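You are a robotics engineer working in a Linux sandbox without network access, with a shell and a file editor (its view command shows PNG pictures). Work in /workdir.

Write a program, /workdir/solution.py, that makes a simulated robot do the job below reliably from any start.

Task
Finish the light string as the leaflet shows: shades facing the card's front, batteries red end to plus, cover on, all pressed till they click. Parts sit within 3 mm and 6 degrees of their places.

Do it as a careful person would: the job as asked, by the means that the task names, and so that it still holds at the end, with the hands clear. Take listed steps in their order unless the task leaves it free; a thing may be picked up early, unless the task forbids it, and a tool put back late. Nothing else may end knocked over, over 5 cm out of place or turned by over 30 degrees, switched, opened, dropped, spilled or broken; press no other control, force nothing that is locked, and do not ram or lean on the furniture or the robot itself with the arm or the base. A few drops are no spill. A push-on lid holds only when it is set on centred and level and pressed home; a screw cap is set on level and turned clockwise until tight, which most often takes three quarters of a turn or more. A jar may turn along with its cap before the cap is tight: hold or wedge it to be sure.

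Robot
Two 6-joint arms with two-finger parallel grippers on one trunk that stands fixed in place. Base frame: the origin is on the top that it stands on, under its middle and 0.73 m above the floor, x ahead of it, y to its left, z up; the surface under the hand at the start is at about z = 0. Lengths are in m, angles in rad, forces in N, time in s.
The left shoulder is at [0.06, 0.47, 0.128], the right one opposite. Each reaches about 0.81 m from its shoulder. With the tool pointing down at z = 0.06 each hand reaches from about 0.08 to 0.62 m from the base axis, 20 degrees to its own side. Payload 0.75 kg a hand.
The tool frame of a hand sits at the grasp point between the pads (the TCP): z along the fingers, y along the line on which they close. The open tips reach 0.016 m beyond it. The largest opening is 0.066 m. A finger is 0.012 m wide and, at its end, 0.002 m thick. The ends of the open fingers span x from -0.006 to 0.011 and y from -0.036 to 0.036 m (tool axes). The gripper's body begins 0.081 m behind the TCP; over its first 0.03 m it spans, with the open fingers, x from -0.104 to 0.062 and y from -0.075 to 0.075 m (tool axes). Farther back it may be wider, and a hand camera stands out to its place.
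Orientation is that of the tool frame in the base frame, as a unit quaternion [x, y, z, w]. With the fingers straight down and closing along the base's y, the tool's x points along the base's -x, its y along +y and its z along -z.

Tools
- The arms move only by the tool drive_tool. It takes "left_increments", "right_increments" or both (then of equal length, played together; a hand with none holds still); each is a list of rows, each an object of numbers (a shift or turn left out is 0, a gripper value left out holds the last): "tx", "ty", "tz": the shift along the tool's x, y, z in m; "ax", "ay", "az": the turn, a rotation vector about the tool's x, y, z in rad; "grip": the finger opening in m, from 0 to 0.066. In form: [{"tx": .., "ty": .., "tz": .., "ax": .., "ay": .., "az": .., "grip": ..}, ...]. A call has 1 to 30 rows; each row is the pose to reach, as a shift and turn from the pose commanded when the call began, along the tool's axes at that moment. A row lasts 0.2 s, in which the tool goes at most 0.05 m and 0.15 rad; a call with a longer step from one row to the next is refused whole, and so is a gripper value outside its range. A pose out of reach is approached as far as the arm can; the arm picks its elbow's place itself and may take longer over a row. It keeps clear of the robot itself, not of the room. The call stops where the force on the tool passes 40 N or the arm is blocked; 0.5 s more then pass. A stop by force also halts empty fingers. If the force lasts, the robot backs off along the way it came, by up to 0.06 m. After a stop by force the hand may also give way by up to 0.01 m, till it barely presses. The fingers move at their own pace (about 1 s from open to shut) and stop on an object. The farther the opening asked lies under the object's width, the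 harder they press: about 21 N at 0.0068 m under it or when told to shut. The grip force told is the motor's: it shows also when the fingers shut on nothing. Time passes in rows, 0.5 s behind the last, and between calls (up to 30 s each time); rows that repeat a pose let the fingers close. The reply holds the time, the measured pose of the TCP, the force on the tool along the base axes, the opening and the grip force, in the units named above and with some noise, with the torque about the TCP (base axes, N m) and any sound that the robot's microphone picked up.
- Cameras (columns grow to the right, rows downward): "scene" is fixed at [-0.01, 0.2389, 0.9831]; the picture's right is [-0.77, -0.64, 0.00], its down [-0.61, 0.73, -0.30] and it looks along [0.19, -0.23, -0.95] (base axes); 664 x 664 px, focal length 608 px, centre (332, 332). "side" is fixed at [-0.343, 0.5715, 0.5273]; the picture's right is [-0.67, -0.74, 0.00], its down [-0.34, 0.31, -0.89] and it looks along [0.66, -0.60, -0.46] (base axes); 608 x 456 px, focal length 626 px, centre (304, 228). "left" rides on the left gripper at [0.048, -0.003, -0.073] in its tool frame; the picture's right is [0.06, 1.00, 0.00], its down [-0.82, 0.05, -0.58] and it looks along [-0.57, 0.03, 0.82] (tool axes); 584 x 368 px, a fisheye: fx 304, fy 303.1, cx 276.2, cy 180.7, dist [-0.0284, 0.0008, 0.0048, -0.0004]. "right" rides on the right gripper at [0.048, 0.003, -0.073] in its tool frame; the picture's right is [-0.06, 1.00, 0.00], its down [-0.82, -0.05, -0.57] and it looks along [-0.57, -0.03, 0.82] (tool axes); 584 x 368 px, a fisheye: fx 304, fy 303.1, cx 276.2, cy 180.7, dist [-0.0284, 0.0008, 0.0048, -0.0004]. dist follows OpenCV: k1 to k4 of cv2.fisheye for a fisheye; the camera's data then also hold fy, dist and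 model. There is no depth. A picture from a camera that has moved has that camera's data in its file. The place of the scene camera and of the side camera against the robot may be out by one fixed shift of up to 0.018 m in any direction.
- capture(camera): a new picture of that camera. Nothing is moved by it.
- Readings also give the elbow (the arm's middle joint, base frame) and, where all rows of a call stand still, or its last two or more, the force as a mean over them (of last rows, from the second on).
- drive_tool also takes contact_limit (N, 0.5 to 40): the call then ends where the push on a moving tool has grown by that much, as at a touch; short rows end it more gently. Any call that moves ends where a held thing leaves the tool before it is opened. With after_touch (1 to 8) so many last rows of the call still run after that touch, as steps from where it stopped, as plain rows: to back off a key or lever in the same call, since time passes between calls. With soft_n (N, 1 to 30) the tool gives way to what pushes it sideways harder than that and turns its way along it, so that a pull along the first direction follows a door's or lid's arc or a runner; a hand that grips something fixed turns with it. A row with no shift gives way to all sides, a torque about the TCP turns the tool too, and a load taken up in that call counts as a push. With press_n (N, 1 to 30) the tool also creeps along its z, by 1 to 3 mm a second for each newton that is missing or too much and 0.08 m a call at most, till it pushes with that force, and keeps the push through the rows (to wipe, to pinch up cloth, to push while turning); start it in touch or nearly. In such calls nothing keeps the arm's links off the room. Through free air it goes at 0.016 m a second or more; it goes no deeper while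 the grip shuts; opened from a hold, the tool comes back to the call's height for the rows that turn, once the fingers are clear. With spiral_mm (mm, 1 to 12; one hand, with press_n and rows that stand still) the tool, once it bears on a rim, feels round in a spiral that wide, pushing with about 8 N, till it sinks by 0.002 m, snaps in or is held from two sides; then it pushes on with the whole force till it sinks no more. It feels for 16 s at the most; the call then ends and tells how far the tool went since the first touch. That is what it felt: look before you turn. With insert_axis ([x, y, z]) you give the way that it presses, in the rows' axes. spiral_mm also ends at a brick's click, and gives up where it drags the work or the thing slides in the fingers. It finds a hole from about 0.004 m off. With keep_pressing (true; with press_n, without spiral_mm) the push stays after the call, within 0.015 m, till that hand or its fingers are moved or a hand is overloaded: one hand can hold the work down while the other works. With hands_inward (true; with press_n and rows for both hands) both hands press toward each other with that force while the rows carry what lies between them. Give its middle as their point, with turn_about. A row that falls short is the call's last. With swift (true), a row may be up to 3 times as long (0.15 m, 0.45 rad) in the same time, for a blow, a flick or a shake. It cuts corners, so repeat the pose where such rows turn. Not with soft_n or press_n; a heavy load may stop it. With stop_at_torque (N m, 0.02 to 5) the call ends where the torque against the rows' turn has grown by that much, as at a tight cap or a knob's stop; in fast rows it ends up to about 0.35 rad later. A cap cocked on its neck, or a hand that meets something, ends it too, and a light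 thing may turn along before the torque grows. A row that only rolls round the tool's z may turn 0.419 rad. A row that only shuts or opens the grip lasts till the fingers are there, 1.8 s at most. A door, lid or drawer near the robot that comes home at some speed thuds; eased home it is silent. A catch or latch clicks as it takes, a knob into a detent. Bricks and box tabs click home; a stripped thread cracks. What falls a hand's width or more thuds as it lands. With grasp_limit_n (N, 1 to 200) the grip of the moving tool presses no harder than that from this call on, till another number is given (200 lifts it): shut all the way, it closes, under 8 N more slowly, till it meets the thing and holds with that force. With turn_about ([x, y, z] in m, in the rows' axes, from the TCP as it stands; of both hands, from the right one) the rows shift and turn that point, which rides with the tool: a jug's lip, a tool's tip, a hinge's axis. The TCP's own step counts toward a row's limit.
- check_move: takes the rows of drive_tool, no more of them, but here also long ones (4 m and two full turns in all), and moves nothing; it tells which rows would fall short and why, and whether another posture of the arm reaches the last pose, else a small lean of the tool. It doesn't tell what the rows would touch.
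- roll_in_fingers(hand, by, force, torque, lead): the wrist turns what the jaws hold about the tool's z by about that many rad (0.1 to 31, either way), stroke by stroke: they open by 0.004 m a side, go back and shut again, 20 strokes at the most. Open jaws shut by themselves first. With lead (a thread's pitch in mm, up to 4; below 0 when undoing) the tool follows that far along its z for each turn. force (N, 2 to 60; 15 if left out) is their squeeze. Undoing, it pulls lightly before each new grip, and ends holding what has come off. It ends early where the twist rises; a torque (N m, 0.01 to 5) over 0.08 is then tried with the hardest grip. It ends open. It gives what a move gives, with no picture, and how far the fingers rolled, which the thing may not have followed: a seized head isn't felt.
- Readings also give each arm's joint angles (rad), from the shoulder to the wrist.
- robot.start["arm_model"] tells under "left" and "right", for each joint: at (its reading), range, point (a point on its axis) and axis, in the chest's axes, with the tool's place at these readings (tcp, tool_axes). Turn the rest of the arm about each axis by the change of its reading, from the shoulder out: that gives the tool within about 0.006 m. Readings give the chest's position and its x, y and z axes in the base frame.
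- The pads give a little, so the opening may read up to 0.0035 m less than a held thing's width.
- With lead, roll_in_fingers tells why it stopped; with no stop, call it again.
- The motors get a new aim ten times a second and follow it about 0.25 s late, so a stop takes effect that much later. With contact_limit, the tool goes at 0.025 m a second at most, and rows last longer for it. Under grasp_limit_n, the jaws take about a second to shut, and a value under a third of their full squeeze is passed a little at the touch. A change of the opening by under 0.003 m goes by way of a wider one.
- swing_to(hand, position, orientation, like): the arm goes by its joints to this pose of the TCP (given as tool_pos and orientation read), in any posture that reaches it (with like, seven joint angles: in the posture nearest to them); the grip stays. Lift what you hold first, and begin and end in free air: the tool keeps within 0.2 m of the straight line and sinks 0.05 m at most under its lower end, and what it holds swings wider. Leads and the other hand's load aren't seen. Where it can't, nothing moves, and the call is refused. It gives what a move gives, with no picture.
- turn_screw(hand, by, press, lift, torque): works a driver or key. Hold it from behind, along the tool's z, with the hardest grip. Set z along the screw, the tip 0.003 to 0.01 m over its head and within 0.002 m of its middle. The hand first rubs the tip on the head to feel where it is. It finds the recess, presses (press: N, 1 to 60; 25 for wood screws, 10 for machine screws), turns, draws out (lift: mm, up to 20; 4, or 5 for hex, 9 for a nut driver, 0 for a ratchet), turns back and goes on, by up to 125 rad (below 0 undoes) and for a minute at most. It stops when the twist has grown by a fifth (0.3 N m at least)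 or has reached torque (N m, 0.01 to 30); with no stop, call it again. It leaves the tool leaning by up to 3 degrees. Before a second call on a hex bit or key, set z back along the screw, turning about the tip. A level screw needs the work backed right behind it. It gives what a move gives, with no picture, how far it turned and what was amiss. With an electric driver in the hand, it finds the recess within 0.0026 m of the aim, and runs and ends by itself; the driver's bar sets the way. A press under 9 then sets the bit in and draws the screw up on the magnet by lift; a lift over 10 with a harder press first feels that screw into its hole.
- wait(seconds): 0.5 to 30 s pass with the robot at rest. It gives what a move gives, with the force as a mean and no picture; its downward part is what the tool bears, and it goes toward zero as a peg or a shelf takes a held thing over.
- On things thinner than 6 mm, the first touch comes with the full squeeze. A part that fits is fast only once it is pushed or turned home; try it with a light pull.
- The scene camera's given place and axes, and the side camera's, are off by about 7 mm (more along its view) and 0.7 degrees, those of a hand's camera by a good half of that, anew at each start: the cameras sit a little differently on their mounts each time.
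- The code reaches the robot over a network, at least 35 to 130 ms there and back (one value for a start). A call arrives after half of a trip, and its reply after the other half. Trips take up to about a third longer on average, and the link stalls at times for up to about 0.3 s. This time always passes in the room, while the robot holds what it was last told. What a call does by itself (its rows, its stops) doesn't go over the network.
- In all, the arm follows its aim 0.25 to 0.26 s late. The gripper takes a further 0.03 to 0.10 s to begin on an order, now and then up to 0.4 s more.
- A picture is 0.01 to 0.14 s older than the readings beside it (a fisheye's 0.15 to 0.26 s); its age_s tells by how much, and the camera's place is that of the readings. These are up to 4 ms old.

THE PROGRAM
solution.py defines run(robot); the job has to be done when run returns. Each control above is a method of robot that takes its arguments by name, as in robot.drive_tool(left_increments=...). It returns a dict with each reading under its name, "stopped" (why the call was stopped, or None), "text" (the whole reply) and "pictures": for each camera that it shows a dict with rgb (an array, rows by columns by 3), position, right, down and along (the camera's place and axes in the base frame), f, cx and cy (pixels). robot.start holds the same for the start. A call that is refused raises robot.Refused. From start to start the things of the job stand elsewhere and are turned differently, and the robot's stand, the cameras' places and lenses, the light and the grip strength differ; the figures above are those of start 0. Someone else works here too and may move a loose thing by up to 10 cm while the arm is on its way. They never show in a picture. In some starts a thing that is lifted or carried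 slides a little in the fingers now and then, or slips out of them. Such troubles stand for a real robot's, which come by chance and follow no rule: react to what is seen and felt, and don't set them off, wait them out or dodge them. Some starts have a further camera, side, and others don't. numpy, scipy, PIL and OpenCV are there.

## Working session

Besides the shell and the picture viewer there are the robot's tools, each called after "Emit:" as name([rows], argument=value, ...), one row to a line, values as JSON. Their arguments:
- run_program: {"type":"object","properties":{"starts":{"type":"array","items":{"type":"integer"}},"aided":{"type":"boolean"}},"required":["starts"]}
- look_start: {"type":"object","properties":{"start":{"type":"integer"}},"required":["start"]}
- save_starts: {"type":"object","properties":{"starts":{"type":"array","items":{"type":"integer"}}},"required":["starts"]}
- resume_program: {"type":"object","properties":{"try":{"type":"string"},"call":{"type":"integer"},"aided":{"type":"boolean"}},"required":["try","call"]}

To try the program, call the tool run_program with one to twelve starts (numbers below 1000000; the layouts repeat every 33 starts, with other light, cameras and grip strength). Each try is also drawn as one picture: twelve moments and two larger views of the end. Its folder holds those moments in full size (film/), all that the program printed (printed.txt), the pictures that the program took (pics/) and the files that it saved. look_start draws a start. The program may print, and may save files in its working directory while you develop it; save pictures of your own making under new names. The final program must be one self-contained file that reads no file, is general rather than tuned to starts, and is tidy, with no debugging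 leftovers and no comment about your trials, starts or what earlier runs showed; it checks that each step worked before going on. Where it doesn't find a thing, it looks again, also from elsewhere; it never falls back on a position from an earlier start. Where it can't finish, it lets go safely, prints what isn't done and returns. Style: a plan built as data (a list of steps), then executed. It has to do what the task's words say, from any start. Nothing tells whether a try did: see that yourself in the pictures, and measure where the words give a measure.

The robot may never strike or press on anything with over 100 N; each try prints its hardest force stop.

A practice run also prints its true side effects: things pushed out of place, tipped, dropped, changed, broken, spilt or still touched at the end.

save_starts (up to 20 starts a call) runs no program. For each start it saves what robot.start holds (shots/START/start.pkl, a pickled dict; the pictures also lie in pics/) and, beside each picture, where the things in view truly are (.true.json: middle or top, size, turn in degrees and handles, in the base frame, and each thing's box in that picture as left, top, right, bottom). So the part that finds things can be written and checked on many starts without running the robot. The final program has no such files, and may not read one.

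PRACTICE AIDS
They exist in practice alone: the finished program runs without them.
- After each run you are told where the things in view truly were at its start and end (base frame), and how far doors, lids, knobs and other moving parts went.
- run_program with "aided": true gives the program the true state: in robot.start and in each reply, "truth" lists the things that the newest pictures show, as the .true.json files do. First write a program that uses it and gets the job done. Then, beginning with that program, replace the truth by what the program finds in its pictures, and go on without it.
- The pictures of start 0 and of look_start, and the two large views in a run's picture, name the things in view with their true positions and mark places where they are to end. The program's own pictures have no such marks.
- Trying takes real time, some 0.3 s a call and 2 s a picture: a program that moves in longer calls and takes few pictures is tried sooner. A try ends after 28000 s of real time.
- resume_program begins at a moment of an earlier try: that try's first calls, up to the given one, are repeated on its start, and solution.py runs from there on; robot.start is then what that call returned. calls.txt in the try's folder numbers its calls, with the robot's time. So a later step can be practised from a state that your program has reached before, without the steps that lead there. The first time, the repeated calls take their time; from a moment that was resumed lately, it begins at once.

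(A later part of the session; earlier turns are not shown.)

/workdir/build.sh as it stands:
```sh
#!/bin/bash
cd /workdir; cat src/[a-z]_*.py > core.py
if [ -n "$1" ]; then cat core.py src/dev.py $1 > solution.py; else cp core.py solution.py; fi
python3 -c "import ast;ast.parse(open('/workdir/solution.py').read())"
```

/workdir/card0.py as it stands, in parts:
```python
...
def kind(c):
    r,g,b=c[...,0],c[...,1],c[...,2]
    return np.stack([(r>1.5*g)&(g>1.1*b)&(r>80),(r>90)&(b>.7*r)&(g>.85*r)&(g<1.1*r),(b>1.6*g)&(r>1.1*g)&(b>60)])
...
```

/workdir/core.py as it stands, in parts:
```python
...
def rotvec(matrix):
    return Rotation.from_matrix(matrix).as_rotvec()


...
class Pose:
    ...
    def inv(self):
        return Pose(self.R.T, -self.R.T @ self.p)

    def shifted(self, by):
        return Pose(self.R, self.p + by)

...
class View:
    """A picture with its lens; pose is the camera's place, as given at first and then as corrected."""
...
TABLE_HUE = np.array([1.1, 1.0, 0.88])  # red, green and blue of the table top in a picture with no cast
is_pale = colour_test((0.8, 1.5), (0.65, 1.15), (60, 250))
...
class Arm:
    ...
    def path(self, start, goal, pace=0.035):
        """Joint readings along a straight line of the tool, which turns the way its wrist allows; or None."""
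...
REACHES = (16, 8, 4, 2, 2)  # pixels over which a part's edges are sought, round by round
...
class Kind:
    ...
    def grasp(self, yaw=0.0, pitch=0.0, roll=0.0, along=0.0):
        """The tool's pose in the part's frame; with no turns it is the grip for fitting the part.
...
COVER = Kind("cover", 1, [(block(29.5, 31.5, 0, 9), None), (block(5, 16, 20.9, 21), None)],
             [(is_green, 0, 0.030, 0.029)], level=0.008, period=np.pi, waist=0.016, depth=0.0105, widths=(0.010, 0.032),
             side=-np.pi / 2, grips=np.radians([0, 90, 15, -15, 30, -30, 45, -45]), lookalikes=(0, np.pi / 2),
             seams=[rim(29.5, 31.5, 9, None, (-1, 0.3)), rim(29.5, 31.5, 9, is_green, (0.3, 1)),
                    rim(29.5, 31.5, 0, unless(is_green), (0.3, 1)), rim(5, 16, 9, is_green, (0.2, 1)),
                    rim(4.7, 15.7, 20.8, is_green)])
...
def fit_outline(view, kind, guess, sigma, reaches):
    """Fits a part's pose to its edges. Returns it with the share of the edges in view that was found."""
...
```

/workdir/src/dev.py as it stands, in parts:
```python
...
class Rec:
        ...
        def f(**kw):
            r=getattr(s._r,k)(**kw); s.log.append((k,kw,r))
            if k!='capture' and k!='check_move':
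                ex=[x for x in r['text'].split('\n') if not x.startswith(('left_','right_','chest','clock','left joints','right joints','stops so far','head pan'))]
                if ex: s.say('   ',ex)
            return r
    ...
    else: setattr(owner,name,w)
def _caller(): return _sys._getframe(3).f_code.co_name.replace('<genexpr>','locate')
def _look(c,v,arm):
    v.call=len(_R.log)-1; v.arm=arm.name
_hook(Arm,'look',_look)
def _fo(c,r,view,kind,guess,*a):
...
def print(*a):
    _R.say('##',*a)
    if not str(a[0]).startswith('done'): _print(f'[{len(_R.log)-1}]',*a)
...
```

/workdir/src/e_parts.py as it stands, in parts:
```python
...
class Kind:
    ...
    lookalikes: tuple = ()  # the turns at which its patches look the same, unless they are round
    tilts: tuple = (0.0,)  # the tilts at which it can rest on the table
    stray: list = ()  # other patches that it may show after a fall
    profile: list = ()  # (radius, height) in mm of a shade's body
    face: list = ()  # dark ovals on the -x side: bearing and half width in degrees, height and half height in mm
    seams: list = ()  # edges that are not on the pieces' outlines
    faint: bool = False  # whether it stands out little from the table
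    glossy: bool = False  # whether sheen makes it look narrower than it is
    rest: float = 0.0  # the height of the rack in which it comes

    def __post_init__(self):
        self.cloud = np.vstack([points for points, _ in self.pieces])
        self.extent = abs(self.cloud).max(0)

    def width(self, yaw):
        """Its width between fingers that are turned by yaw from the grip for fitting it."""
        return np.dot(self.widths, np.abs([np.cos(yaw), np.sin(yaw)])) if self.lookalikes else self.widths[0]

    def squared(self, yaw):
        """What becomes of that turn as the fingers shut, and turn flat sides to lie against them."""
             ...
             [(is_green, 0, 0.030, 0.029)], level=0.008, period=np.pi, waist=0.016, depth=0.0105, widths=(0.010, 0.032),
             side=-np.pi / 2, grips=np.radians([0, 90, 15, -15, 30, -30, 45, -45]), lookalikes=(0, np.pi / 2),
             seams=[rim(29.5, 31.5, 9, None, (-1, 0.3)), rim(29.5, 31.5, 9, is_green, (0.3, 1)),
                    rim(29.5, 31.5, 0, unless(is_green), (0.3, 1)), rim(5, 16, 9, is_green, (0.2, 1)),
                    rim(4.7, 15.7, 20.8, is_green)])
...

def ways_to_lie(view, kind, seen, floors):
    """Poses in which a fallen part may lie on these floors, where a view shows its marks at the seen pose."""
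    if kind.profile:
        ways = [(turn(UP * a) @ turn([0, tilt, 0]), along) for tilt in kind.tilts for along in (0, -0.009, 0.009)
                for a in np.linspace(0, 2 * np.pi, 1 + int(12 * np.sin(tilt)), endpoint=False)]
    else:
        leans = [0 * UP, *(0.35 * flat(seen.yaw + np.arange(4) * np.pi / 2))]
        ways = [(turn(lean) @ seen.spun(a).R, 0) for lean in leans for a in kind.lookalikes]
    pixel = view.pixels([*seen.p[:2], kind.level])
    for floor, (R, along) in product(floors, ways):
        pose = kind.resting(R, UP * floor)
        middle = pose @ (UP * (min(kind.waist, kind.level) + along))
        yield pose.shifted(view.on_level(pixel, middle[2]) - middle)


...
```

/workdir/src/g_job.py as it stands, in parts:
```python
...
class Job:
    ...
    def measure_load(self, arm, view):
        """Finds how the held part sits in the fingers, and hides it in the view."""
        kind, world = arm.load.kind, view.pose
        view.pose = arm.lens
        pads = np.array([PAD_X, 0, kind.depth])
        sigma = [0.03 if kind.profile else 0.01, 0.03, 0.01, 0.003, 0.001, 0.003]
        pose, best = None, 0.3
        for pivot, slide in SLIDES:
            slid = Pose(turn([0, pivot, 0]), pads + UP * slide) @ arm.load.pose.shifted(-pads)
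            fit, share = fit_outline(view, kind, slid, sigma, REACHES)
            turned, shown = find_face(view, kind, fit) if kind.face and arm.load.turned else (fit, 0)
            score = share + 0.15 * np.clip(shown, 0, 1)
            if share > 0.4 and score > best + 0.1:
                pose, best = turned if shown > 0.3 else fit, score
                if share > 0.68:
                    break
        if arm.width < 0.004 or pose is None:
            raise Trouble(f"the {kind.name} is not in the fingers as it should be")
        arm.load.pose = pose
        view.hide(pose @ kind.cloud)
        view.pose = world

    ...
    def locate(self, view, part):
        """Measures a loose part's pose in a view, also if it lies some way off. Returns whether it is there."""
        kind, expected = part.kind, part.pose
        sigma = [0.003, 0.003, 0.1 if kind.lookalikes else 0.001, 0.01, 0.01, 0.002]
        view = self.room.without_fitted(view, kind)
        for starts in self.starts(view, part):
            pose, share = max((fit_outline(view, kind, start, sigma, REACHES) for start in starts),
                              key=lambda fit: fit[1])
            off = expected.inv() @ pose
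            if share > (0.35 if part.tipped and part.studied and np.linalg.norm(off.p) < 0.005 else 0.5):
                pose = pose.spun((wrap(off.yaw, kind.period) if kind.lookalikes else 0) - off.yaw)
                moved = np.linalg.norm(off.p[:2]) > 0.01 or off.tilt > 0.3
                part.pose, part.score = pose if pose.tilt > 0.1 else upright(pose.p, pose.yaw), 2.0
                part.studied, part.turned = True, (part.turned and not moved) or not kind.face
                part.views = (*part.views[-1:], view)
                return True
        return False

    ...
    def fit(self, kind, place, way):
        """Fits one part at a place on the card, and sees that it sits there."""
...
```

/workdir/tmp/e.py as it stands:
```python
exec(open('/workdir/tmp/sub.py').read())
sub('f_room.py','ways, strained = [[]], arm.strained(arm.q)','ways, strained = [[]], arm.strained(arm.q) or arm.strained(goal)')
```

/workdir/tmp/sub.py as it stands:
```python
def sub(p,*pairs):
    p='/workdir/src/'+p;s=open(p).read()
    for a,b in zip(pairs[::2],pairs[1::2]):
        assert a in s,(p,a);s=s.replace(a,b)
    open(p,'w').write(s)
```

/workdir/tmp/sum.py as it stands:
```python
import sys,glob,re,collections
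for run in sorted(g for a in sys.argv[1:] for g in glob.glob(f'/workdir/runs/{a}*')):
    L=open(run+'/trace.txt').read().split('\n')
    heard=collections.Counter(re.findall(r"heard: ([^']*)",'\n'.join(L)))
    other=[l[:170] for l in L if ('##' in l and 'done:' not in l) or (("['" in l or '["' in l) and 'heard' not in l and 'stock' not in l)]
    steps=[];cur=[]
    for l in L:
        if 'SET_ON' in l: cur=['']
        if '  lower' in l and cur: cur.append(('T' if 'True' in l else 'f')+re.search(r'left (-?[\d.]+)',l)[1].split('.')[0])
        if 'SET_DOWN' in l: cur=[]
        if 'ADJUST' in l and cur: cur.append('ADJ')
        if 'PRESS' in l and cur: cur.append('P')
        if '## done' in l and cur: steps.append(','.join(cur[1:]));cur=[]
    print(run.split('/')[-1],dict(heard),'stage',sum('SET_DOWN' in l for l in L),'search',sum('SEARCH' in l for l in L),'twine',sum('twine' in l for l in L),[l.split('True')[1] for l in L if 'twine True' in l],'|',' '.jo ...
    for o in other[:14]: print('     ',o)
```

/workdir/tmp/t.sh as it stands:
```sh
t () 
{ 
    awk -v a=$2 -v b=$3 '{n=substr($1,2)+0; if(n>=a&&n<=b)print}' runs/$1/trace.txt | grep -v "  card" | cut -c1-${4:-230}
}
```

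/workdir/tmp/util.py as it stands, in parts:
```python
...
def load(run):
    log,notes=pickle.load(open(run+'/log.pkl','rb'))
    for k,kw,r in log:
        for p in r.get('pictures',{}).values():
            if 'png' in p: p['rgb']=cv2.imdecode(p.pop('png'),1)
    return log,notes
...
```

```bash
cd /workdir; cat > tmp/x14.py <<'E'
exec(open('/workdir/tmp/util.py').read())
import os
cache='/workdir/tmp/coverviews.pkl'
if not os.path.exists(cache):
    data={}
    for run in sorted(glob.glob('/workdir/runs/03[23]_*')+glob.glob('/workdir/runs/02[6789]_*')):
        log,notes=pickle.load(open(run+'/log.pkl','rb'))
        ns=[n for n in notes if n['t']=='fit' and n['by']=='measure_load' and n['kind']=='cover']
        if not ns: continue
        seq=[]
        for k,kw,r in log:
            for p in r.get('pictures',{}).values():
                pass
        arms={}
        for c in sorted({n['call'] for n in ns}):
            group=[n for n in ns if n['call']==c];n=group[0]
            # colour cast from all earlier pictures of that camera
            if n['arm'] not in arms:
                casts=[]
                for k,kw,r in log[:c+1]:
                    p=r.get('pictures',{}).get(n['arm'])
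                    if p is None or (k!='capture' and k!='start'): continue
                    col=cv2.imdecode(p['png'],1).astype(np.float32)[::3,::3].reshape(-1,3);pale=col[is_pale(col)]
                    if len(pale)>.05*len(col): casts.append(np.median(pale/pale[:,1:2],0)/TABLE_HUE)
                arms[n['arm']]=np.median(casts,0)
            p=dict(log[c][2]['pictures'][n['arm']])
            truth=[t for t in log[c][2].get('truth',[]) if 'cover' in t['name']]
            seq.append(dict(call=c,pic=p,cast=arms[n['arm']],note=n,best=max(group,key=lambda n:n['share']),truth=truth))
        data[run.split('/')[-1]]=seq
    pickle.dump(data,open(cache,'wb'))
data=pickle.load(open(cache,'rb'))
def view_of(s):
    p=dict(s['pic']);p['rgb']=cv2.imdecode(p.pop('png'),1);v=View(p)
    v.rgb=np.minimum(v.rgb/s['cast'].astype(np.float32),255);v.pose=Pose(*s['note']['cam'])
    v.clear=np.unpackbits(s['note']['clear'])[:v.clear.size].reshape(v.clear.shape).astype(np.float32)
    return v
def desc(pose,share): return '%.2f(%.1f %.1f|%.1f)'%(share,pose.p[0]*1000,pose.p[2]*1000,np.degrees(rotvec(pose.R@COVER.grasp().R))[1])
if __name__=='__main__':
  for run,seq in data.items():
    if not run.startswith('03'): continue
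    a=[];b=[];pose=None
    for s in seq:
        g=Pose(*s['note']['guess'])
        if abs(np.degrees(rotvec(g.R@COVER.grasp().R))[1])>8: pose=None;continue
        if pose is None or np.allclose(g.p,COVER.grasp().inv().p,atol=1e-5): pose=g
        v=view_of(s)
        pose,share=fit_outline(v,COVER,pose,[.01,.004,.01,.003,.001,.003],REACHES)
        a.append(desc(Pose(*s['note']['pose']),s['note']['share']));b.append(desc(pose,share))
    print(run,' '.join(a));print(' '*13,' '.join(b))
E
time python3 tmp/x14.py
```

```text
032_start3000 0.84(2.8 25.6|-1.0) 0.84(1.6 26.1|0.5)
              0.77(2.9 25.8|-0.2) 0.85(1.5 26.1|0.1)
032_start3001 0.86(3.8 26.6|-0.9) 0.92(3.1 26.8|0.4)
              0.85(3.9 26.7|-0.2) 0.92(3.0 26.8|-0.0)
032_start3002 0.75(4.3 25.5|-0.8) 0.96(3.3 26.2|0.1)
              0.80(4.4 25.3|-0.1) 0.97(3.3 26.2|-0.0)
032_start3003 0.69(3.6 26.6|-0.6) 0.82(2.9 26.5|1.1)
              0.72(3.7 26.6|-0.1) 0.88(2.6 26.8|0.1)
032_start3004 0.82(2.9 26.4|-1.3) 0.91(1.5 27.0|0.3)
              0.78(3.2 26.8|0.1) 0.92(1.4 27.0|0.2)
032_start3005 0.85(3.0 26.7|-1.0) 0.73(3.1 26.6|-1.2) 0.80(3.8 26.2|-2.1) 0.86(4.2 26.0|-3.9) 0.83(4.0 26.0|-4.0) 0.78(3.5 26.3|-2.9) 0.79(3.5 26.3|-4.2) 0.77(3.3 26.3|-3.2) 0.80(3.5 26.2|-4.2) 0.81(3.3 26.3|-4.8) 0.86(2.3 26.7|-2.2) 0.94(3.9 27.0|0.4) 0.96(3.9 29.8|0.5)
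              0.80(3.1 26.8|-0.2) 0.78(3.1 26.7|-0.4) 0.86(3.1 26.5|-0.4) 0.98(2.0 26.9|-0.3) 0.94(2.0 26.9|-0.2) 0.94(2.0 27.0|-0.2) 0.93(1.9 26.9|-0.4) 0.95(1.9 27.0|-0.4) 0.94(1.9 26.9|-0.5) 0.93(1.8 27.0|-0.7) 0.80(2.6 26.9|-0.8) 0.93(3.9 27.0|0.1) 0.94(3.9 29.8|0.2)
032_start3006 0.97(3.4 27.0|0.3) 0.99(3.6 26.8|0.5) 0.98(3.5 26.7|0.2)
              0.94(3.4 27.0|0.1) 0.97(3.5 26.8|0.2) 0.98(3.5 26.7|0.2)
032_start3007 0.81(2.6 26.2|-1.3) 0.94(1.6 26.6|0.3)
              0.75(2.8 26.4|-0.1) 0.93(1.6 26.6|-0.0)
032_start3008 0.78(5.8 26.6|-0.3) 0.91(5.2 26.8|0.6)
              0.73(5.8 26.7|-0.1) 0.89(5.1 26.8|0.1)
032_start3009 0.72(3.3 26.1|-1.5) 0.92(2.3 26.4|-0.1) 0.93(2.3 26.5|-0.1) 0.93(2.4 26.4|0.1)
              0.60(3.6 25.9|-0.2) 0.92(2.3 26.4|-0.2) 0.93(2.3 26.5|-0.1) 0.92(2.4 26.4|-0.0)
032_start3010 0.80(2.8 27.6|-0.7) 0.68(4.0 26.5|-0.9) 0.75(4.8 26.1|-2.3) 0.83(5.2 26.1|-3.9)
              0.80(2.9 27.5|-0.3) 0.67(4.2 26.8|-0.1) 0.72(5.2 26.7|-0.1) 0.73(6.0 26.8|-0.1)
032_start3011 0.84(4.2 26.9|-1.0) 0.84(3.7 27.0|0.2)
              0.85(4.3 27.0|-0.2) 0.83(3.7 27.0|-0.1)
033_start3012 0.83(3.4 26.3|0.5) 0.97(3.3 26.5|0.2)
              0.74(4.3 25.9|-0.1) 0.97(3.3 26.5|-0.0)
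033_start3014 0.90(4.5 31.5|-1.6) 0.91(4.5 31.4|-1.6) 0.93(4.5 31.5|-1.7) 0.93(4.4 31.5|-1.8)
              0.74(5.0 31.7|-0.2) 0.86(4.8 31.6|-0.4) 0.93(4.7 31.6|-0.7) 0.94(4.6 31.5|-1.0)
033_start3015 0.97(4.5 26.9|1.0) 0.98(4.5 27.0|0.8)
              0.97(4.4 26.9|0.3) 0.98(4.4 27.0|0.4)
033_start3016 0.94(2.2 26.4|0.5) 0.95(2.2 26.3|0.5)
              0.95(2.1 26.4|0.2) 0.94(2.2 26.3|0.3)
033_start3017 0.76(2.6 26.4|-0.7) 0.93(2.7 26.3|-0.6)
              0.87(2.6 26.5|-0.2) 0.93(2.7 26.3|-0.4)
033_start3018 0.65(4.1 25.7|0.1) 0.88(3.6 26.2|0.1) 0.91(3.5 26.2|0.3)
              0.77(4.3 25.5|-0.0) 0.88(3.5 26.2|0.0) 0.91(3.5 26.2|0.1)
033_start3019 0.73(0.8 26.9|-2.2) 0.91(-0.1 27.2|-0.4)
              0.65(1.4 26.3|-0.2) 0.90(-0.1 27.2|-0.2)
033_start3020 0.90(4.0 32.4|-1.2) 0.89(3.4 32.6|-0.2)
              0.77(3.5 32.5|-0.0) 0.90(3.5 32.6|-0.1)
033_start3021 0.86(1.4 26.4|-1.9) 0.97(0.3 26.8|-0.3)
              0.78(1.7 26.9|0.0) 0.95(0.3 26.9|-0.1)
033_start3022 0.84(4.6 26.2|-1.4) 0.73(5.6 25.2|-2.2) 0.84(5.7 25.8|-3.9) 0.77(6.1 25.3|-3.8) 0.77(6.5 25.9|-2.9) 0.64(6.9 24.8|-4.5) 0.71(8.1 26.3|-0.8) 0.71(8.7 26.4|-0.6) 0.63(7.8 26.5|0.6) 0.82(4.9 26.0|-0.9) 0.68(4.1 32.7|-1.8) 0.82(3.5 30.1|-0.8) 0.78(4.7 29.5|-3.4) 0.73(4.1 29.8|-1.9)
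              0.77(4.9 26.6|-0.0) 0.78(5.0 25.6|-0.2) 0.94(3.5 26.5|-0.1) 0.89(3.6 26.3|0.1) 0.91(3.6 26.5|0.1) 0.91(3.6 26.6|0.2) 0.91(3.7 26.5|0.4) 0.91(3.6 26.5|0.4) 0.89(3.7 26.6|0.5) 0.86(3.7 26.5|0.6) 0.67(4.5 33.2|0.6) 0.79(3.6 30.2|-0.1) 0.73(5.3 30.3|-0.1) 0.68(4.5 30.3|-0.1)
033_start3023 0.85(2.3 26.8|-1.7) 0.91(1.2 27.1|0.0) 0.82(1.4 26.3|0.3) 0.95(0.9 27.0|-1.3)
              0.78(2.6 27.3|0.0) 0.91(1.2 27.2|0.0) 0.84(1.4 26.3|0.1) 0.93(1.1 27.0|-0.2)
real	0m19.380s
user	0m17.216s
sys	0m1.369s
```

```bash
cd /workdir; cat > tmp/x15.py <<'E'
__name__='x'
exec(open('/workdir/tmp/x14.py').read())
def chain(sig,reaches=REACHES,xs=(0,)):
    res={}
    for run,seq in data.items():
        pose=None;k=0
        for s in seq:
            g=Pose(*s['note']['guess'])
            if abs(np.degrees(rotvec(g.R@COVER.grasp().R))[1])>8: pose=None;continue
            if pose is None or np.allclose(g.p,COVER.grasp().inv().p,atol=1e-5): pose=g;k=0
            v=s.setdefault('v',None) or view_of(s);s['v']=v
            pose,share=max((fit_outline(v,COVER,pose.shifted([x,0,0]),sig,reaches) for x in xs),key=lambda f:f[1])
            res[run,s['call']]=(k,share,pose);k+=1
    return res
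for name,a in dict(s03=([.01,.03,.01,.003,.001,.003],),s01=([.01,.01,.01,.003,.001,.003],),s004=([.01,.004,.01,.003,.001,.003],),
      s004b=([.004,.004,.01,.003,.001,.003],),s004x=([.01,.004,.01,.003,.001,.003],REACHES,(0,-.003,.003)),s004r=([.01,.004,.01,.003,.001,.003],(16,8,4,4,2,2))).items():
    r=chain(*a);s1=np.array([v[1] for v in r.values() if v[0]==1]);s2=np.array([v[1] for v in r.values() if v[0]>1])
    print(name,len(s1),s1.mean().round(3),(s1<.8).sum(),len(s2),s2.mean().round(3),(s2<.8).sum())
E
time python3 tmp/x15.py
```

```text
s03 64 0.904 5 58 0.876 12
s01 64 0.906 5 58 0.869 17
s004 64 0.899 5 58 0.912 3
s004b 64 0.899 5 58 0.913 2
s004x 64 0.92 0 58 0.922 1
s004r 64 0.901 5 58 0.913 3
real	0m36.852s
user	0m36.374s
sys	0m0.516s
```

```bash
cd /workdir; cat > tmp/e1.py <<'E'
exec(open('/workdir/tmp/sub.py').read())
sub('e_parts.py',"""    rest: float = 0.0  # the height of the rack in which it comes
""","""    rest: float = 0.0  # the height of the rack in which it comes
    sway: float = 0.03  # the angle by which it swings between the pads, as a rule
    creep: tuple = (0.0,)  # shifts across the pads from which its outline is sought in the fingers
""",
"""             side=-np.pi / 2, grips=np.radians([0, 90, 15, -15, 30, -30, 45, -45]), lookalikes=(0, np.pi / 2),
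""","""             side=-np.pi / 2, grips=np.radians([0, 90, 15, -15, 30, -30, 45, -45]), lookalikes=(0, np.pi / 2),
             sway=0.004, creep=(0, -0.003, 0.003),
""")
sub('g_job.py',"sigma = [0.03 if kind.profile else 0.01, 0.03, 0.01, 0.003, 0.001, 0.003]","sigma = [0.03 if kind.profile else 0.01, kind.sway, 0.01, 0.003, 0.001, 0.003]",
"""            fit, share = fit_outline(view, kind, slid, sigma, REACHES)
""","""            fit, share = best_fit(view, kind, [slid.shifted([x, 0, 0]) for x in kind.creep], sigma)
""",
"""            pose, share = max((fit_outline(view, kind, start, sigma, REACHES) for start in starts),
                              key=lambda fit: fit[1])
""","""            pose, share = best_fit(view, kind, starts, sigma)
""")
sub('e_parts.py',"""def ways_to_lie(""",'''def best_fit(view, kind, guesses, sigma):
    return max((fit_outline(view, kind, guess, sigma, REACHES) for guess in guesses), key=lambda fit: fit[1])


def ways_to_lie(''')
E
cat tmp/sub.py; python3 tmp/e1.py
python3 - <<'E'
import re
s=open('/workdir/src/dev.py').read()
s=s.replace("def _caller(): return _sys._getframe(3).f_code.co_name.replace('<genexpr>','locate')",
"""def _caller():
    f=_sys._getframe(3)
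    while f.f_code.co_name in ('<genexpr>','best_fit'): f=f.f_back
    return f.f_code.co_name""")
open('/workdir/src/dev.py','w').write(s)
E
./build.sh exp/none.py; cat exp/none.py; awk 'length>120 {print FILENAME": "FNR}' src/[a-h]_*.py; python3 -c "import core"; cp -r src keep/src_034; for s in 3024 3025 3026 3027 3028 3029 3030 3031 3044 3046 3057 3079; do echo -n "$((s%33)) "; done
```

```text
def sub(p,*pairs):
    p='/workdir/src/'+p;s=open(p).read()
    for a,b in zip(pairs[::2],pairs[1::2]):
        assert a in s,(p,a);s=s.replace(a,b)
    open(p,'w').write(s)
def attempt(job, name, action, arguments=()):
    try:
        action(job, *arguments)
        return True
    except Exception as trouble:
        print(f"{name}: {trouble}")
        if not isinstance(trouble, Trouble): print(_tb.format_exc()[-900:])
        return False
21 22 23 24 25 26 27 28 8 10 21 10 
```

Emit:
run_program(starts=[3024,3025,3026,3027,3028,3029,3030,3031,3044,3046,3057,3079])

```text
start 3024: the program ran to its end; ended at 769 s after 626 calls; force stops 0; side effects: none; picture: runs/034_start3024/film.png
truly, at the start (base frame, m): pumpkin shade middle [0.156, 0.225, 0.02], turned -71.0 degrees; ghost shade middle [0.068, -0.182, 0.022], turned -35.0 degrees; cauldron shade middle [0.195, 0.312, 0.017], turned -121.0 degrees; pumpkin shade middle [0.402, -0.44, 0.02], turned 135.0 degrees; ghost shade middle [0.288, 0.347, 0.022], turned -77.0 degrees; cauldron shade middle [0.23, 0.236, 0.017], turned -87.0 degrees; battery middle [0.287, -0.287, 0.011], turned -90.0 degrees; battery middle [0.327, -0.287, 0.011], turned -90.0 degrees; battery cover middle [0.225, -0.435, 0.011], turned -146.0 degrees; leaflet middle [0.507, 0.098, 0.133], turned -105.0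 degrees; light string card middle [0.275, -0.01, 0.024], turned -90.0 degrees; ball of twine middle [0.218, 0.45, 0.036], turned -81.0 degrees
truly, at the end (base frame, m): pumpkin shade middle [0.252, 0.151, 0.036], turned -90.0 degrees; ghost shade middle [0.253, -0.033, 0.038], turned -90.0 degrees; cauldron shade middle [0.252, 0.059, 0.033], turned -121.0 degrees; pumpkin shade middle [0.297, 0.013, 0.036], turned -90.0 degrees; ghost shade middle [0.296, 0.105, 0.038], turned -88.0 degrees; cauldron shade middle [0.297, -0.079, 0.033], turned -87.0 degrees; battery middle [0.29, -0.147, 0.022], turned -90.0 degrees; battery middle [0.26, -0.147, 0.022], turned -90.0 degrees; battery cover middle [0.275, -0.147, 0.034], turned 90.0 degrees; ball of twine middle [0.218, 0.45, 0.036], turned -81.0 degrees; leaflet middle [0.507, 0.098, 0.133], turned -105.0 degrees
calls 627 pics 61 cpu 20

start 3025: the program ran to its end; ended at 755 s after 639 calls; force stops 0; side effects: none; picture: runs/034_start3025/film.png
truly, at the start (base frame, m): pumpkin shade middle [0.125, 0.313, 0.02], turned 42.0 degrees; ghost shade middle [0.119, -0.175, 0.022], turned -86.0 degrees; cauldron shade middle [0.221, 0.278, 0.017], turned -87.0 degrees; pumpkin shade middle [0.287, -0.308, 0.02], turned -118.0 degrees; ghost shade middle [0.401, 0.354, 0.022], turned -29.0 degrees; cauldron shade middle [0.384, 0.277, 0.017], turned -120.0 degrees; battery middle [0.287, -0.237, 0.011], turned -90.0 degrees; battery middle [0.329, -0.233, 0.011], turned -92.0 degrees; battery cover middle [0.137, -0.317, 0.011], turned -145.0 degrees; light string card middle [0.275, 0.04, 0.024], turned -90.0 degrees; leaflet middle [0.559, -0.029, 0.133], turned -96.0 degrees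; ball of twine middle [0.285, 0.502, 0.036], turned -75.0 degrees
truly, at the end (base frame, m): pumpkin shade middle [0.253, 0.2, 0.036], turned -90.0 degrees; ghost shade middle [0.253, 0.016, 0.038], turned -90.0 degrees; cauldron shade middle [0.253, 0.108, 0.033], turned -28.0 degrees; pumpkin shade middle [0.297, 0.062, 0.036], turned -90.0 degrees; ghost shade middle [0.297, 0.154, 0.038], turned -91.0 degrees; cauldron shade middle [0.297, -0.03, 0.033], turned -121.0 degrees; battery middle [0.29, -0.098, 0.022], turned -89.0 degrees; battery middle [0.26, -0.098, 0.021], turned -90.0 degrees; battery cover middle [0.275, -0.098, 0.034], turned 90.0 degrees; ball of twine middle [0.285, 0.502, 0.036], turned -75.0 degrees
calls 640 pics 60 cpu 21

start 3026: the program ran to its end; ended at 727 s after 639 calls; force stops 0; side effects: none; picture: runs/034_start3026/film.png
truly, at the start (base frame, m): pumpkin shade middle [0.115, 0.24, 0.02], turned -52.0 degrees; ghost shade middle [0.143, -0.199, 0.022], turned -96.0 degrees; cauldron shade middle [0.201, 0.286, 0.017], turned -122.0 degrees; pumpkin shade middle [0.409, -0.275, 0.02], turned 111.0 degrees; ghost shade middle [0.31, 0.399, 0.022], turned -34.0 degrees; cauldron shade middle [0.328, 0.28, 0.017], turned 20.0 degrees; battery middle [0.285, -0.231, 0.011], turned -87.0 degrees; battery middle [0.327, -0.237, 0.011], turned -90.0 degrees; battery cover middle [0.209, -0.329, 0.011], turned -57.0 degrees; light string card middle [0.275, 0.04, 0.024], turned -90.0 degrees; leaflet middle [0.541, 0.028, 0.133], turned -94.0 degrees; ball of twine middle [0.27, 0.499, 0.036], turned -98.0 degrees
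truly, at the end (base frame, m): pumpkin shade middle [0.254, 0.201, 0.036], turned -90.0 degrees; ghost shade middle [0.254, 0.017, 0.038], turned -90.0 degrees; cauldron shade middle [0.254, 0.109, 0.033], turned -121.0 degrees; pumpkin shade middle [0.298, 0.063, 0.036], turned -90.0 degrees; ghost shade middle [0.298, 0.155, 0.038], turned -90.0 degrees; cauldron shade middle [0.298, -0.029, 0.033], turned -25.0 degrees; battery middle [0.291, -0.097, 0.021], turned -90.0 degrees; battery middle [0.261, -0.097, 0.021], turned -90.0 degrees; battery cover middle [0.276, -0.097, 0.034], turned -90.0 degrees; ball of twine middle [0.27, 0.499, 0.036], turned -98.0 degrees
calls 640 pics 60 cpu 21

start 3027: the program ran to its end; ended at 757 s after 658 calls; force stops 0; side effects: none; picture: runs/034_start3027/film.png
truly, at the start (base frame, m): pumpkin shade middle [0.125, 0.248, 0.02], turned -47.0 degrees; ghost shade middle [0.159, -0.284, 0.022], turned 28.0 degrees; cauldron shade middle [0.162, 0.326, 0.017], turned -90.0 degrees; pumpkin shade middle [0.259, -0.383, 0.02], turned -145.0 degrees; ghost shade middle [0.34, 0.247, 0.022], turned -57.0 degrees; cauldron shade middle [0.232, 0.237, 0.017], turned -10.0 degrees; battery middle [0.284, -0.296, 0.011], turned -85.0 degrees; battery middle [0.327, -0.287, 0.011], turned -90.0 degrees; battery cover middle [0.174, -0.372, 0.011], turned -74.0 degrees; light string card middle [0.275, -0.01, 0.024], turned -90.0 degrees; ball of twine middle [0.251, 0.439, 0.036], turned -127.0 degrees; leaflet middle [0.563, -0.141, 0.133], turned -77.0 degrees
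truly, at the end (base frame, m): pumpkin shade middle [0.253, 0.15, 0.036], turned -90.0 degrees; ghost shade middle [0.253, -0.034, 0.038], turned -90.0 degrees; cauldron shade middle [0.253, 0.058, 0.033], turned -30.0 degrees; pumpkin shade middle [0.297, 0.012, 0.036], turned -90.0 degrees; ghost shade middle [0.297, 0.104, 0.038], turned -90.0 degrees; cauldron shade middle [0.297, -0.08, 0.033], turned -11.0 degrees; battery middle [0.29, -0.148, 0.021], turned -90.0 degrees; battery middle [0.259, -0.148, 0.022], turned -90.0 degrees; battery cover middle [0.275, -0.148, 0.034], turned 90.0 degrees; ball of twine middle [0.251, 0.439, 0.036], turned -127.0 degrees; leaflet middle [0.563, -0.141, 0.133], turned -77.0 degrees
calls 659 pics 61 cpu 22

start 3028: the program ran to its end; ended at 803 s after 691 calls; force stops 0; side effects: none; picture: runs/034_start3028/film.png
truly, at the start (base frame, m): pumpkin shade middle [0.12, 0.279, 0.02], turned -58.0 degrees; ghost shade middle [0.094, -0.162, 0.022], turned 160.0 degrees; cauldron shade middle [0.147, 0.347, 0.017], turned -78.0 degrees; pumpkin shade middle [0.42, -0.289, 0.02], turned -118.0 degrees; ghost shade middle [0.343, 0.412, 0.022], turned -79.0 degrees; cauldron shade middle [0.264, 0.295, 0.017], turned -116.0 degrees; battery middle [0.287, -0.237, 0.011], turned -90.0 degrees; battery middle [0.327, -0.237, 0.011], turned -90.0 degrees; battery cover middle [0.153, -0.335, 0.011], turned -139.0 degrees; light string card middle [0.275, 0.04, 0.024], turned -90.0 degrees; leaflet middle [0.524, 0.071, 0.133], turned -92.0 degrees; ball of twine middle [0.278, 0.502, 0.036], turned -95.0 degrees
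truly, at the end (base frame, m): pumpkin shade middle [0.253, 0.2, 0.036], turned -90.0 degrees; ghost shade middle [0.253, 0.016, 0.038], turned -89.0 degrees; cauldron shade middle [0.253, 0.108, 0.033], turned -18.0 degrees; pumpkin shade middle [0.297, 0.062, 0.036], turned -90.0 degrees; ghost shade middle [0.297, 0.154, 0.038], turned -90.0 degrees; cauldron shade middle [0.297, -0.03, 0.033], turned -116.0 degrees; battery middle [0.29, -0.098, 0.022], turned -90.0 degrees; battery middle [0.26, -0.098, 0.022], turned -90.0 degrees; battery cover middle [0.275, -0.098, 0.034], turned 90.0 degrees; ball of twine middle [0.278, 0.502, 0.036], turned -95.0 degrees; leaflet middle [0.524, 0.071, 0.133], turned -92.0 degrees
calls 692 pics 61 cpu 21

start 3029: the program ran to its end; ended at 825 s after 701 calls; force stops 0; side effects: none; picture: runs/034_start3029/film.png
truly, at the start (base frame, m): pumpkin shade middle [0.174, 0.155, 0.02], turned -91.0 degrees; ghost shade middle [0.108, -0.19, 0.022], turned -89.0 degrees; cauldron shade middle [0.165, 0.315, 0.017], turned -63.0 degrees; pumpkin shade middle [0.383, -0.244, 0.02], turned -137.0 degrees; ghost shade middle [0.392, 0.263, 0.022], turned 88.0 degrees; cauldron shade middle [0.182, 0.23, 0.017], turned -104.0 degrees; battery middle [0.287, -0.287, 0.011], turned -90.0 degrees; battery middle [0.327, -0.287, 0.011], turned -90.0 degrees; battery cover middle [0.195, -0.402, 0.011], turned -76.0 degrees; light string card middle [0.275, -0.01, 0.024], turned -90.0 degrees; leaflet middle [0.581, 0.127, 0.133], turned -102.0 degrees; ball of twine middle [0.225, 0.445, 0.036], turned -81.0 degrees
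truly, at the end (base frame, m): pumpkin shade middle [0.253, 0.15, 0.036], turned -90.0 degrees; ghost shade middle [0.253, -0.034, 0.038], turned -90.0 degrees; cauldron shade middle [0.253, 0.058, 0.033], turned -2.0 degrees; pumpkin shade middle [0.297, 0.012, 0.036], turned -90.0 degrees; ghost shade middle [0.297, 0.104, 0.038], turned -90.0 degrees; cauldron shade middle [0.297, -0.08, 0.033], turned -102.0 degrees; battery middle [0.291, -0.148, 0.022], turned -89.0 degrees; battery middle [0.261, -0.148, 0.021], turned -90.0 degrees; battery cover middle [0.275, -0.148, 0.034], turned 90.0 degrees; ball of twine middle [0.225, 0.445, 0.036], turned -81.0 degrees; leaflet middle [0.581, 0.127, 0.133], turned -102.0 degrees
calls 702 pics 61 cpu 23

start 3030: the program ran to its end; ended at 776 s after 649 calls; force stops 0; side effects: none; picture: runs/034_start3030/film.png
truly, at the start (base frame, m): pumpkin shade middle [0.099, 0.209, 0.02], turned -92.0 degrees; ghost shade middle [0.131, -0.128, 0.022], turned -135.0 degrees; cauldron shade middle [0.166, 0.372, 0.017], turned -126.0 degrees; pumpkin shade middle [0.231, -0.266, 0.02], turned -168.0 degrees; ghost shade middle [0.275, 0.3, 0.022], turned 143.0 degrees; cauldron shade middle [0.385, 0.275, 0.017], turned -105.0 degrees; battery middle [0.287, -0.246, 0.011], turned -87.0 degrees; battery middle [0.327, -0.237, 0.011], turned -90.0 degrees; battery cover middle [0.117, -0.319, 0.011], turned -99.0 degrees; light string card middle [0.275, 0.04, 0.024], turned -90.0 degrees; leaflet middle [0.568, -0.025, 0.133], turned -104.0 degrees; ball of twine middle [0.271, 0.479, 0.036], turned -110.0 degrees
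truly, at the end (base frame, m): pumpkin shade middle [0.254, 0.2, 0.036], turned -89.0 degrees; ghost shade middle [0.254, 0.016, 0.038], turned -90.0 degrees; cauldron shade middle [0.254, 0.108, 0.033], turned -82.0 degrees; pumpkin shade middle [0.298, 0.062, 0.036], turned -90.0 degrees; ghost shade middle [0.298, 0.154, 0.038], turned -90.0 degrees; cauldron shade middle [0.298, -0.03, 0.033], turned -105.0 degrees; battery middle [0.291, -0.098, 0.022], turned -90.0 degrees; battery middle [0.261, -0.098, 0.021], turned -90.0 degrees; battery cover middle [0.276, -0.098, 0.034], turned 90.0 degrees; ball of twine middle [0.271, 0.479, 0.036], turned -110.0 degrees
calls 650 pics 59 cpu 21

start 3031: the program ran to its end; ended at 824 s after 724 calls; force stops 0; side effects: none; picture: runs/034_start3031/film.png
truly, at the start (base frame, m): pumpkin shade middle [0.095, 0.216, 0.02], turned 41.0 degrees; ghost shade middle [0.137, -0.212, 0.022], turned -91.0 degrees; cauldron shade middle [0.151, 0.292, 0.017], turned -122.0 degrees; pumpkin shade middle [0.278, -0.412, 0.02], turned -102.0 degrees; ghost shade middle [0.241, 0.325, 0.022], turned -35.0 degrees; cauldron shade middle [0.367, 0.241, 0.017], turned -137.0 degrees; battery middle [0.287, -0.287, 0.011], turned -90.0 degrees; battery middle [0.327, -0.287, 0.011], turned -90.0 degrees; battery cover middle [0.196, -0.385, 0.011], turned -92.0 degrees; light string card middle [0.275, -0.01, 0.024], turned -90.0 degrees; leaflet middle [0.522, -0.137, 0.133], turned -71.0 degrees; ball of twine middle [0.29, 0.426, 0.036], turned -84.0 degrees
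truly, at the end (base frame, m): pumpkin shade middle [0.253, 0.15, 0.036], turned -91.0 degrees; ghost shade middle [0.253, -0.034, 0.038], turned -89.0 degrees; cauldron shade middle [0.253, 0.058, 0.033], turned -62.0 degrees; pumpkin shade middle [0.297, 0.012, 0.036], turned -90.0 degrees; ghost shade middle [0.297, 0.104, 0.038], turned -90.0 degrees; cauldron shade middle [0.297, -0.08, 0.033], turned -137.0 degrees; battery middle [0.29, -0.148, 0.021], turned -90.0 degrees; battery middle [0.261, -0.148, 0.021], turned -90.0 degrees; battery cover middle [0.275, -0.148, 0.034], turned 90.0 degrees; ball of twine middle [0.29, 0.426, 0.036], turned -84.0 degrees; leaflet middle [0.522, -0.137, 0.133], turned -71.0 degrees
calls 725 pics 63 cpu 23

start 3044: the program ran to its end; ended at 749 s after 643 calls; force stops 0; side effects: none; picture: runs/034_start3044/film.png
truly, at the start (base frame, m): pumpkin shade middle [0.177, 0.235, 0.02], turned -78.0 degrees; ghost shade middle [0.239, -0.321, 0.022], turned -99.0 degrees; cauldron shade middle [0.15, 0.33, 0.017], turned -73.0 degrees; pumpkin shade middle [0.28, -0.392, 0.02], turned -147.0 degrees; ghost shade middle [0.306, 0.329, 0.022], turned -84.0 degrees; cauldron shade middle [0.31, 0.234, 0.017], turned -112.0 degrees; battery middle [0.287, -0.287, 0.011], turned -90.0 degrees; battery middle [0.327, -0.287, 0.011], turned -90.0 degrees; battery cover middle [0.12, -0.322, 0.011], turned -76.0 degrees; leaflet middle [0.476, -0.054, 0.133], turned -96.0 degrees; light string card middle [0.275, -0.01, 0.024], turned -90.0 degrees; ball of twine middle [0.227, 0.41, 0.036], turned -97.0 degrees
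truly, at the end (base frame, m): pumpkin shade middle [0.253, 0.15, 0.036], turned -90.0 degrees; ghost shade middle [0.253, -0.034, 0.038], turned -90.0 degrees; cauldron shade middle [0.253, 0.058, 0.033], turned -13.0 degrees; pumpkin shade middle [0.297, 0.012, 0.036], turned -90.0 degrees; ghost shade middle [0.297, 0.104, 0.038], turned -90.0 degrees; cauldron shade middle [0.297, -0.08, 0.033], turned -112.0 degrees; battery middle [0.289, -0.148, 0.021], turned -90.0 degrees; battery middle [0.259, -0.148, 0.021], turned -90.0 degrees; battery cover middle [0.275, -0.148, 0.034], turned 90.0 degrees; ball of twine middle [0.227, 0.41, 0.036], turned -97.0 degrees
calls 644 pics 61 cpu 21

start 3046: the program ran to its end; ended at 877 s after 740 calls; force stops 0; side effects: none; picture: runs/034_start3046/film.png
truly, at the start (base frame, m): pumpkin shade middle [0.105, 0.201, 0.02], turned -35.0 degrees; ghost shade middle [0.217, -0.259, 0.022], turned -27.0 degrees; cauldron shade middle [0.177, 0.223, 0.017], turned -117.0 degrees; pumpkin shade middle [0.233, -0.399, 0.02], turned -102.0 degrees; ghost shade middle [0.325, 0.233, 0.022], turned -48.0 degrees; cauldron shade middle [0.414, 0.19, 0.017], turned -61.0 degrees; battery middle [0.287, -0.287, 0.011], turned -90.0 degrees; battery middle [0.327, -0.287, 0.011], turned -90.0 degrees; battery cover middle [0.133, -0.266, 0.011], turned -60.0 degrees; leaflet middle [0.478, -0.091, 0.133], turned -99.0 degrees; light string card middle [0.275, -0.01, 0.024], turned -90.0 degrees; ball of twine middle [0.234, 0.445, 0.036], turned -99.0 degrees
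truly, at the end (base frame, m): pumpkin shade middle [0.253, 0.15, 0.036], turned -89.0 degrees; ghost shade middle [0.253, -0.034, 0.038], turned -90.0 degrees; cauldron shade middle [0.253, 0.058, 0.033], turned -117.0 degrees; pumpkin shade middle [0.297, 0.012, 0.036], turned -90.0 degrees; ghost shade middle [0.297, 0.104, 0.038], turned -91.0 degrees; cauldron shade middle [0.297, -0.08, 0.033], turned -148.0 degrees; battery middle [0.29, -0.148, 0.022], turned -90.0 degrees; battery middle [0.26, -0.148, 0.022], turned -91.0 degrees; battery cover middle [0.274, -0.148, 0.034], turned -90.0 degrees; ball of twine middle [0.234, 0.445, 0.036], turned -99.0 degrees; leaflet middle [0.478, -0.091, 0.133], turned -99.0 degrees
[435] fit the rear battery: the right hand was stopped: stopped in row 6 (right hand): the held thing left the tool; the commanded pose is now the measured one
[575] fit the front battery: the right hand was stopped: stopped in row 2 (right hand): the held thing left the tool; the commanded pose is now the measured one
calls 741 pics 76 cpu 36

start 3057: the program ran to its end; ended at 758 s after 640 calls; force stops 0; side effects: none; picture: runs/034_start3057/film.png
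truly, at the start (base frame, m): pumpkin shade middle [0.156, 0.225, 0.02], turned -71.0 degrees; ghost shade middle [0.068, -0.182, 0.022], turned -35.0 degrees; cauldron shade middle [0.195, 0.312, 0.017], turned -121.0 degrees; pumpkin shade middle [0.402, -0.44, 0.02], turned 135.0 degrees; ghost shade middle [0.288, 0.347, 0.022], turned -77.0 degrees; cauldron shade middle [0.23, 0.236, 0.017], turned -87.0 degrees; battery middle [0.287, -0.287, 0.011], turned -90.0 degrees; battery middle [0.327, -0.287, 0.011], turned -90.0 degrees; battery cover middle [0.225, -0.435, 0.011], turned -146.0 degrees; light string card middle [0.275, -0.01, 0.024], turned -90.0 degrees; leaflet middle [0.507, 0.098, 0.133], turned -105.0 degrees; ball of twine middle [0.218, 0.45, 0.036], turned -81.0 degrees
truly, at the end (base frame, m): pumpkin shade middle [0.253, 0.151, 0.036], turned -89.0 degrees; ghost shade middle [0.253, -0.033, 0.038], turned -89.0 degrees; cauldron shade middle [0.253, 0.059, 0.033], turned -121.0 degrees; pumpkin shade middle [0.297, 0.013, 0.036], turned -90.0 degrees; ghost shade middle [0.297, 0.105, 0.038], turned -89.0 degrees; cauldron shade middle [0.297, -0.079, 0.033], turned -87.0 degrees; battery middle [0.291, -0.147, 0.021], turned -90.0 degrees; battery middle [0.26, -0.147, 0.022], turned -91.0 degrees; battery cover middle [0.275, -0.147, 0.034], turned 90.0 degrees; ball of twine middle [0.218, 0.45, 0.036], turned -81.0 degrees; leaflet middle [0.507, 0.098, 0.133], turned -105.0 degrees
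calls 641 pics 61 cpu 20

start 3079: the program ran to its end; ended at 680 s after 608 calls; force stops 0; side effects: none; picture: runs/034_start3079/film.png
truly, at the start (base frame, m): pumpkin shade middle [0.105, 0.201, 0.02], turned -35.0 degrees; ghost shade middle [0.217, -0.259, 0.022], turned -27.0 degrees; cauldron shade middle [0.177, 0.223, 0.017], turned -117.0 degrees; pumpkin shade middle [0.233, -0.399, 0.02], turned -102.0 degrees; ghost shade middle [0.325, 0.233, 0.022], turned -48.0 degrees; cauldron shade middle [0.414, 0.19, 0.017], turned -61.0 degrees; battery middle [0.287, -0.287, 0.011], turned -90.0 degrees; battery middle [0.327, -0.287, 0.011], turned -90.0 degrees; battery cover middle [0.133, -0.266, 0.011], turned -60.0 degrees; leaflet middle [0.478, -0.091, 0.133], turned -99.0 degrees; light string card middle [0.275, -0.01, 0.024], turned -90.0 degrees; ball of twine middle [0.234, 0.445, 0.036], turned -99.0 degrees
truly, at the end (base frame, m): pumpkin shade middle [0.253, 0.15, 0.036], turned -90.0 degrees; ghost shade middle [0.253, -0.034, 0.038], turned -90.0 degrees; cauldron shade middle [0.253, 0.058, 0.033], turned -117.0 degrees; pumpkin shade middle [0.297, 0.011, 0.036], turned -91.0 degrees; ghost shade middle [0.297, 0.103, 0.038], turned -90.0 degrees; cauldron shade middle [0.297, -0.081, 0.033], turned -149.0 degrees; battery middle [0.289, -0.149, 0.021], turned -91.0 degrees; battery middle [0.26, -0.148, 0.021], turned -90.0 degrees; battery cover middle [0.274, -0.149, 0.034], turned -90.0 degrees; ball of twine middle [0.234, 0.445, 0.036], turned -99.0 degrees; leaflet middle [0.478, -0.091, 0.133], turned -99.0 degrees
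calls 609 pics 58 cpu 19
```

```bash
cd /workdir; python3 tmp/sum.py 034 | cut -c1-260; . tmp/t.sh; t 034_start3046 395 470 200; echo; t 034_start3046 545 600 200
```

```text
034_start3024 {'snap': 9} stage 1 search 0 twine 1 [' [217.5 436.9   0. ]'] | T0 T0 T1 T1 T-0 T-0 f4,P,T0 f3,P,T-0 T-0
034_start3025 {'snap': 9} stage 2 search 0 twine 1 [' [290.2 515.1   0. ]'] | T0 T-0 T0 T1 T0 T0 f4,P,T0 f11,f3,P,T-0 T0
034_start3026 {'snap': 9} stage 2 search 0 twine 1 [' [263.2 521.3   0. ]'] | T0 T0 T1 T0 T-0 T-0 T-0 f10,f3,P,T-0 T-0
034_start3027 {'snap': 9} stage 2 search 0 twine 1 [' [231.5 434.1   0. ]'] | T0 T0 T0 T0 f11,T-0 T-0 f3,P,T-1 f3,P,T-0 T-0
034_start3028 {'snap': 9} stage 2 search 0 twine 1 [' [262.3 496.1   0. ]'] | T0 T0 T1 T0 f12,T-0 T0 f4,P,T1 f4,P,T0 f6,f7,T0
034_start3029 {'snap': 9} stage 2 search 0 twine 1 [' [211.2 424.    0. ]'] | T0 T-0 T1 T0 T0 T-0 f3,P,T0 f10,f2,P,T-0 T-0
034_start3030 {'snap': 9} stage 2 search 0 twine 1 [' [288.2 475.4   0. ]'] | T0 T0 T1 T0 T0 T0 f2,P,T0 f3,P,T-0 T-0
034_start3031 {'snap': 9} stage 2 search 0 twine 1 [' [304.3 453.2   0. ]'] | T0 T0 T0 T-0 T0 T-0 f3,P,T-0 f3,P,T-0 f5,f6,f6,f6,T-0
034_start3044 {'snap': 9} stage 2 search 0 twine 1 [' [238.6 408.    0. ]'] | T1 T0 T1 T1 T0 T0 f11,f3,P,T-0 f3,P,T0 T0
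034_start3046 {'snap': 9} stage 1 search 2 twine 1 [' [247.9 452.1   0. ]'] | T0 T0 T0 T1 T-0 T0 f1,P,T0 f3,P,T0 T0
      [435]     ['stopped in row 6 (right hand): the held thing left the tool; the commanded pose is now the measured one']
      [435] ## fit the rear battery: the right hand was stopped: stopped in row 6 (right hand): the held thing left the tool; the commanded pose is now the measured one
      [575]     ['stopped in row 2 (right hand): the held thing left the tool; the commanded pose is now the measured one']
      [575] ## fit the front battery: the right hand was stopped: stopped in row 2 (right hand): the held thing left the tool; the commanded pose is now the measured one
034_start3057 {'snap': 9} stage 1 search 0 twine 1 [' [207.4 459.9   0. ]'] | T0 T-0 T1 T1 T0 T0 f4,P,T-0 f4,P,T0 f5,T-0
034_start3079 {'snap': 9} stage 1 search 0 twine 2 [' [230.9 473.3   0. ]'] | T0 T0 T0 T1 T0 T0 f4,P,T-1 f3,P,T-1 T0
[411]     ['heard: snap']
[412]   lower True left 0.5 miss [-0.6 -0.4 -0.5] z [51.1 49.4 47.8 46.2 44.2 43.1 40.8 39.5 39.5] Fz [1.3 1.3 0.9 1.9 0.5 0.5 1.7 1.2 1.4 1.3 2.5 2.  1.9 2.  1.1 0.8 2.  2.6 6.7 5.1]
[413]   grip 0.0507 -> 0.0508 tool [313.7 -71.8  39.5] Fz 0.8
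[414]   let go [310.3 -71.4  16.4] yaw 0.2
[417]    fit inspect cauldron share 0.94 moved [-5.7 13.3  2.7 -0.5 -0.1  0.3] at [309.8 -71.9  16.3]
[417] INSPECT [ 0.   0.   0.  -0.5 -0.1  0.3]
[417] ## done: fit a cauldron on bulb 6
[417] STUDY right battery [ 300.5 -279.7    4. ] yaw 0.0
[420]    locate True battery share 0.96 moved [-1.5  0.1  1.1 -0.6] at [ 300.6 -278.7    3.4] yaw -0.1
[421] PICK battery [ 300.6 -278.7    3.4] yaw -0.1 right [ 300.6 -278.7    3.4] yaw -0.1 [0. 0. 0. 0.]
[424]    locate True battery share 0.97 moved [-2.9 -0.4  0.5  0.1] at [ 300.2 -278.2    3.5] yaw -0.3
[433]   lower False left 0.8 miss [ 0.1  0.2 -0.8] z [22.1 19.9 19.9 19.9] Fz [ 2.3  3.4 11.3  9. ]
[434]   grip 0 -> 0.0128 tool [ 298.9 -281.5   20.9] Fz 10.4
[435]     ['stopped in row 6 (right hand): the held thing left the tool; the commanded pose is now the measured one']
[435] ## fit the rear battery: the right hand was stopped: stopped in row 6 (right hand): the held thing left the tool; the commanded pose is now the measured one
[435] RECOVER
[453] SEARCH battery
[456] stock [289.  -2.] cov1.00@145,-258 bat0.85@295,-280 bat0.83@339,-282
[456] STUDY right battery [ 294.5 -279.7    4. ] yaw -15.0
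[459]    locate True battery share 0.88 moved [-21.   -3.6  -2.7   9. ] at [ 290.9 -282.4   13. ] yaw -18.4 TILT 24
[462]    locate True battery share 0.93 moved [13.9  1.4  1.3 -7.5] at [ 292.2 -281.1    5.5] yaw -13.9 TILT 7
[463] PICK battery [ 292.2 -281.1    5.5] yaw -13.9 TILT 7 right [ 292.2 -281.1    5.5] yaw -13.9 TILT 7 [0. 0. 0. 0.]
[466]    locate True battery share 0.96 moved [ 1.1  0.2 -1.  -1.2] at [ 292.5 -282.1    4.2] yaw -14.0 TILT 9

[563]   lower False left 0.8 miss [ 0.5  0.7 -0.8] z [34.4 32.8 29.8 29.3 27.2 25.2 23.7 21.9 21.9] Fz [0.4 2.  1.2 2.  2.6 2.8 3.2 7.4 7.2]
[564]   grip 0 -> 0.0131 tool [ 336.8 -281.7   22.2] Fz 3.9
[565] SET_ON right [ 273.1 -140.2   14.5] yaw -0.2 
[568]    load battery n 1 share 1.00 moved [-0.2 -7.5  5.4  0.2 -0.2  1.2] at [ 3.4 -0.2 18. ]
[573]    load battery n 1 share 1.03 moved [-0.  -0.9  0.3 -0.   0.   0. ] at [ 3.4 -0.2 18.1]
[575]     ['stopped in row 2 (right hand): the held thing left the tool; the commanded pose is now the measured one']
[575] ## fit the front battery: the right hand was stopped: stopped in row 2 (right hand): the held thing left the tool; the commanded pose is now the measured one
[575] RECOVER
[578]   grip 0.008 -> 0.0078 tool [ 272.1 -144.9   53.9] Fz -0.4
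[578] WITHDRAW right
[596] SEARCH battery
[599] stock [289.  -2.] cov1.00@145,-258 bat0.73@275,-140
[599] STUDY right battery [ 274.5 -139.7    4. ] yaw 7.5
```

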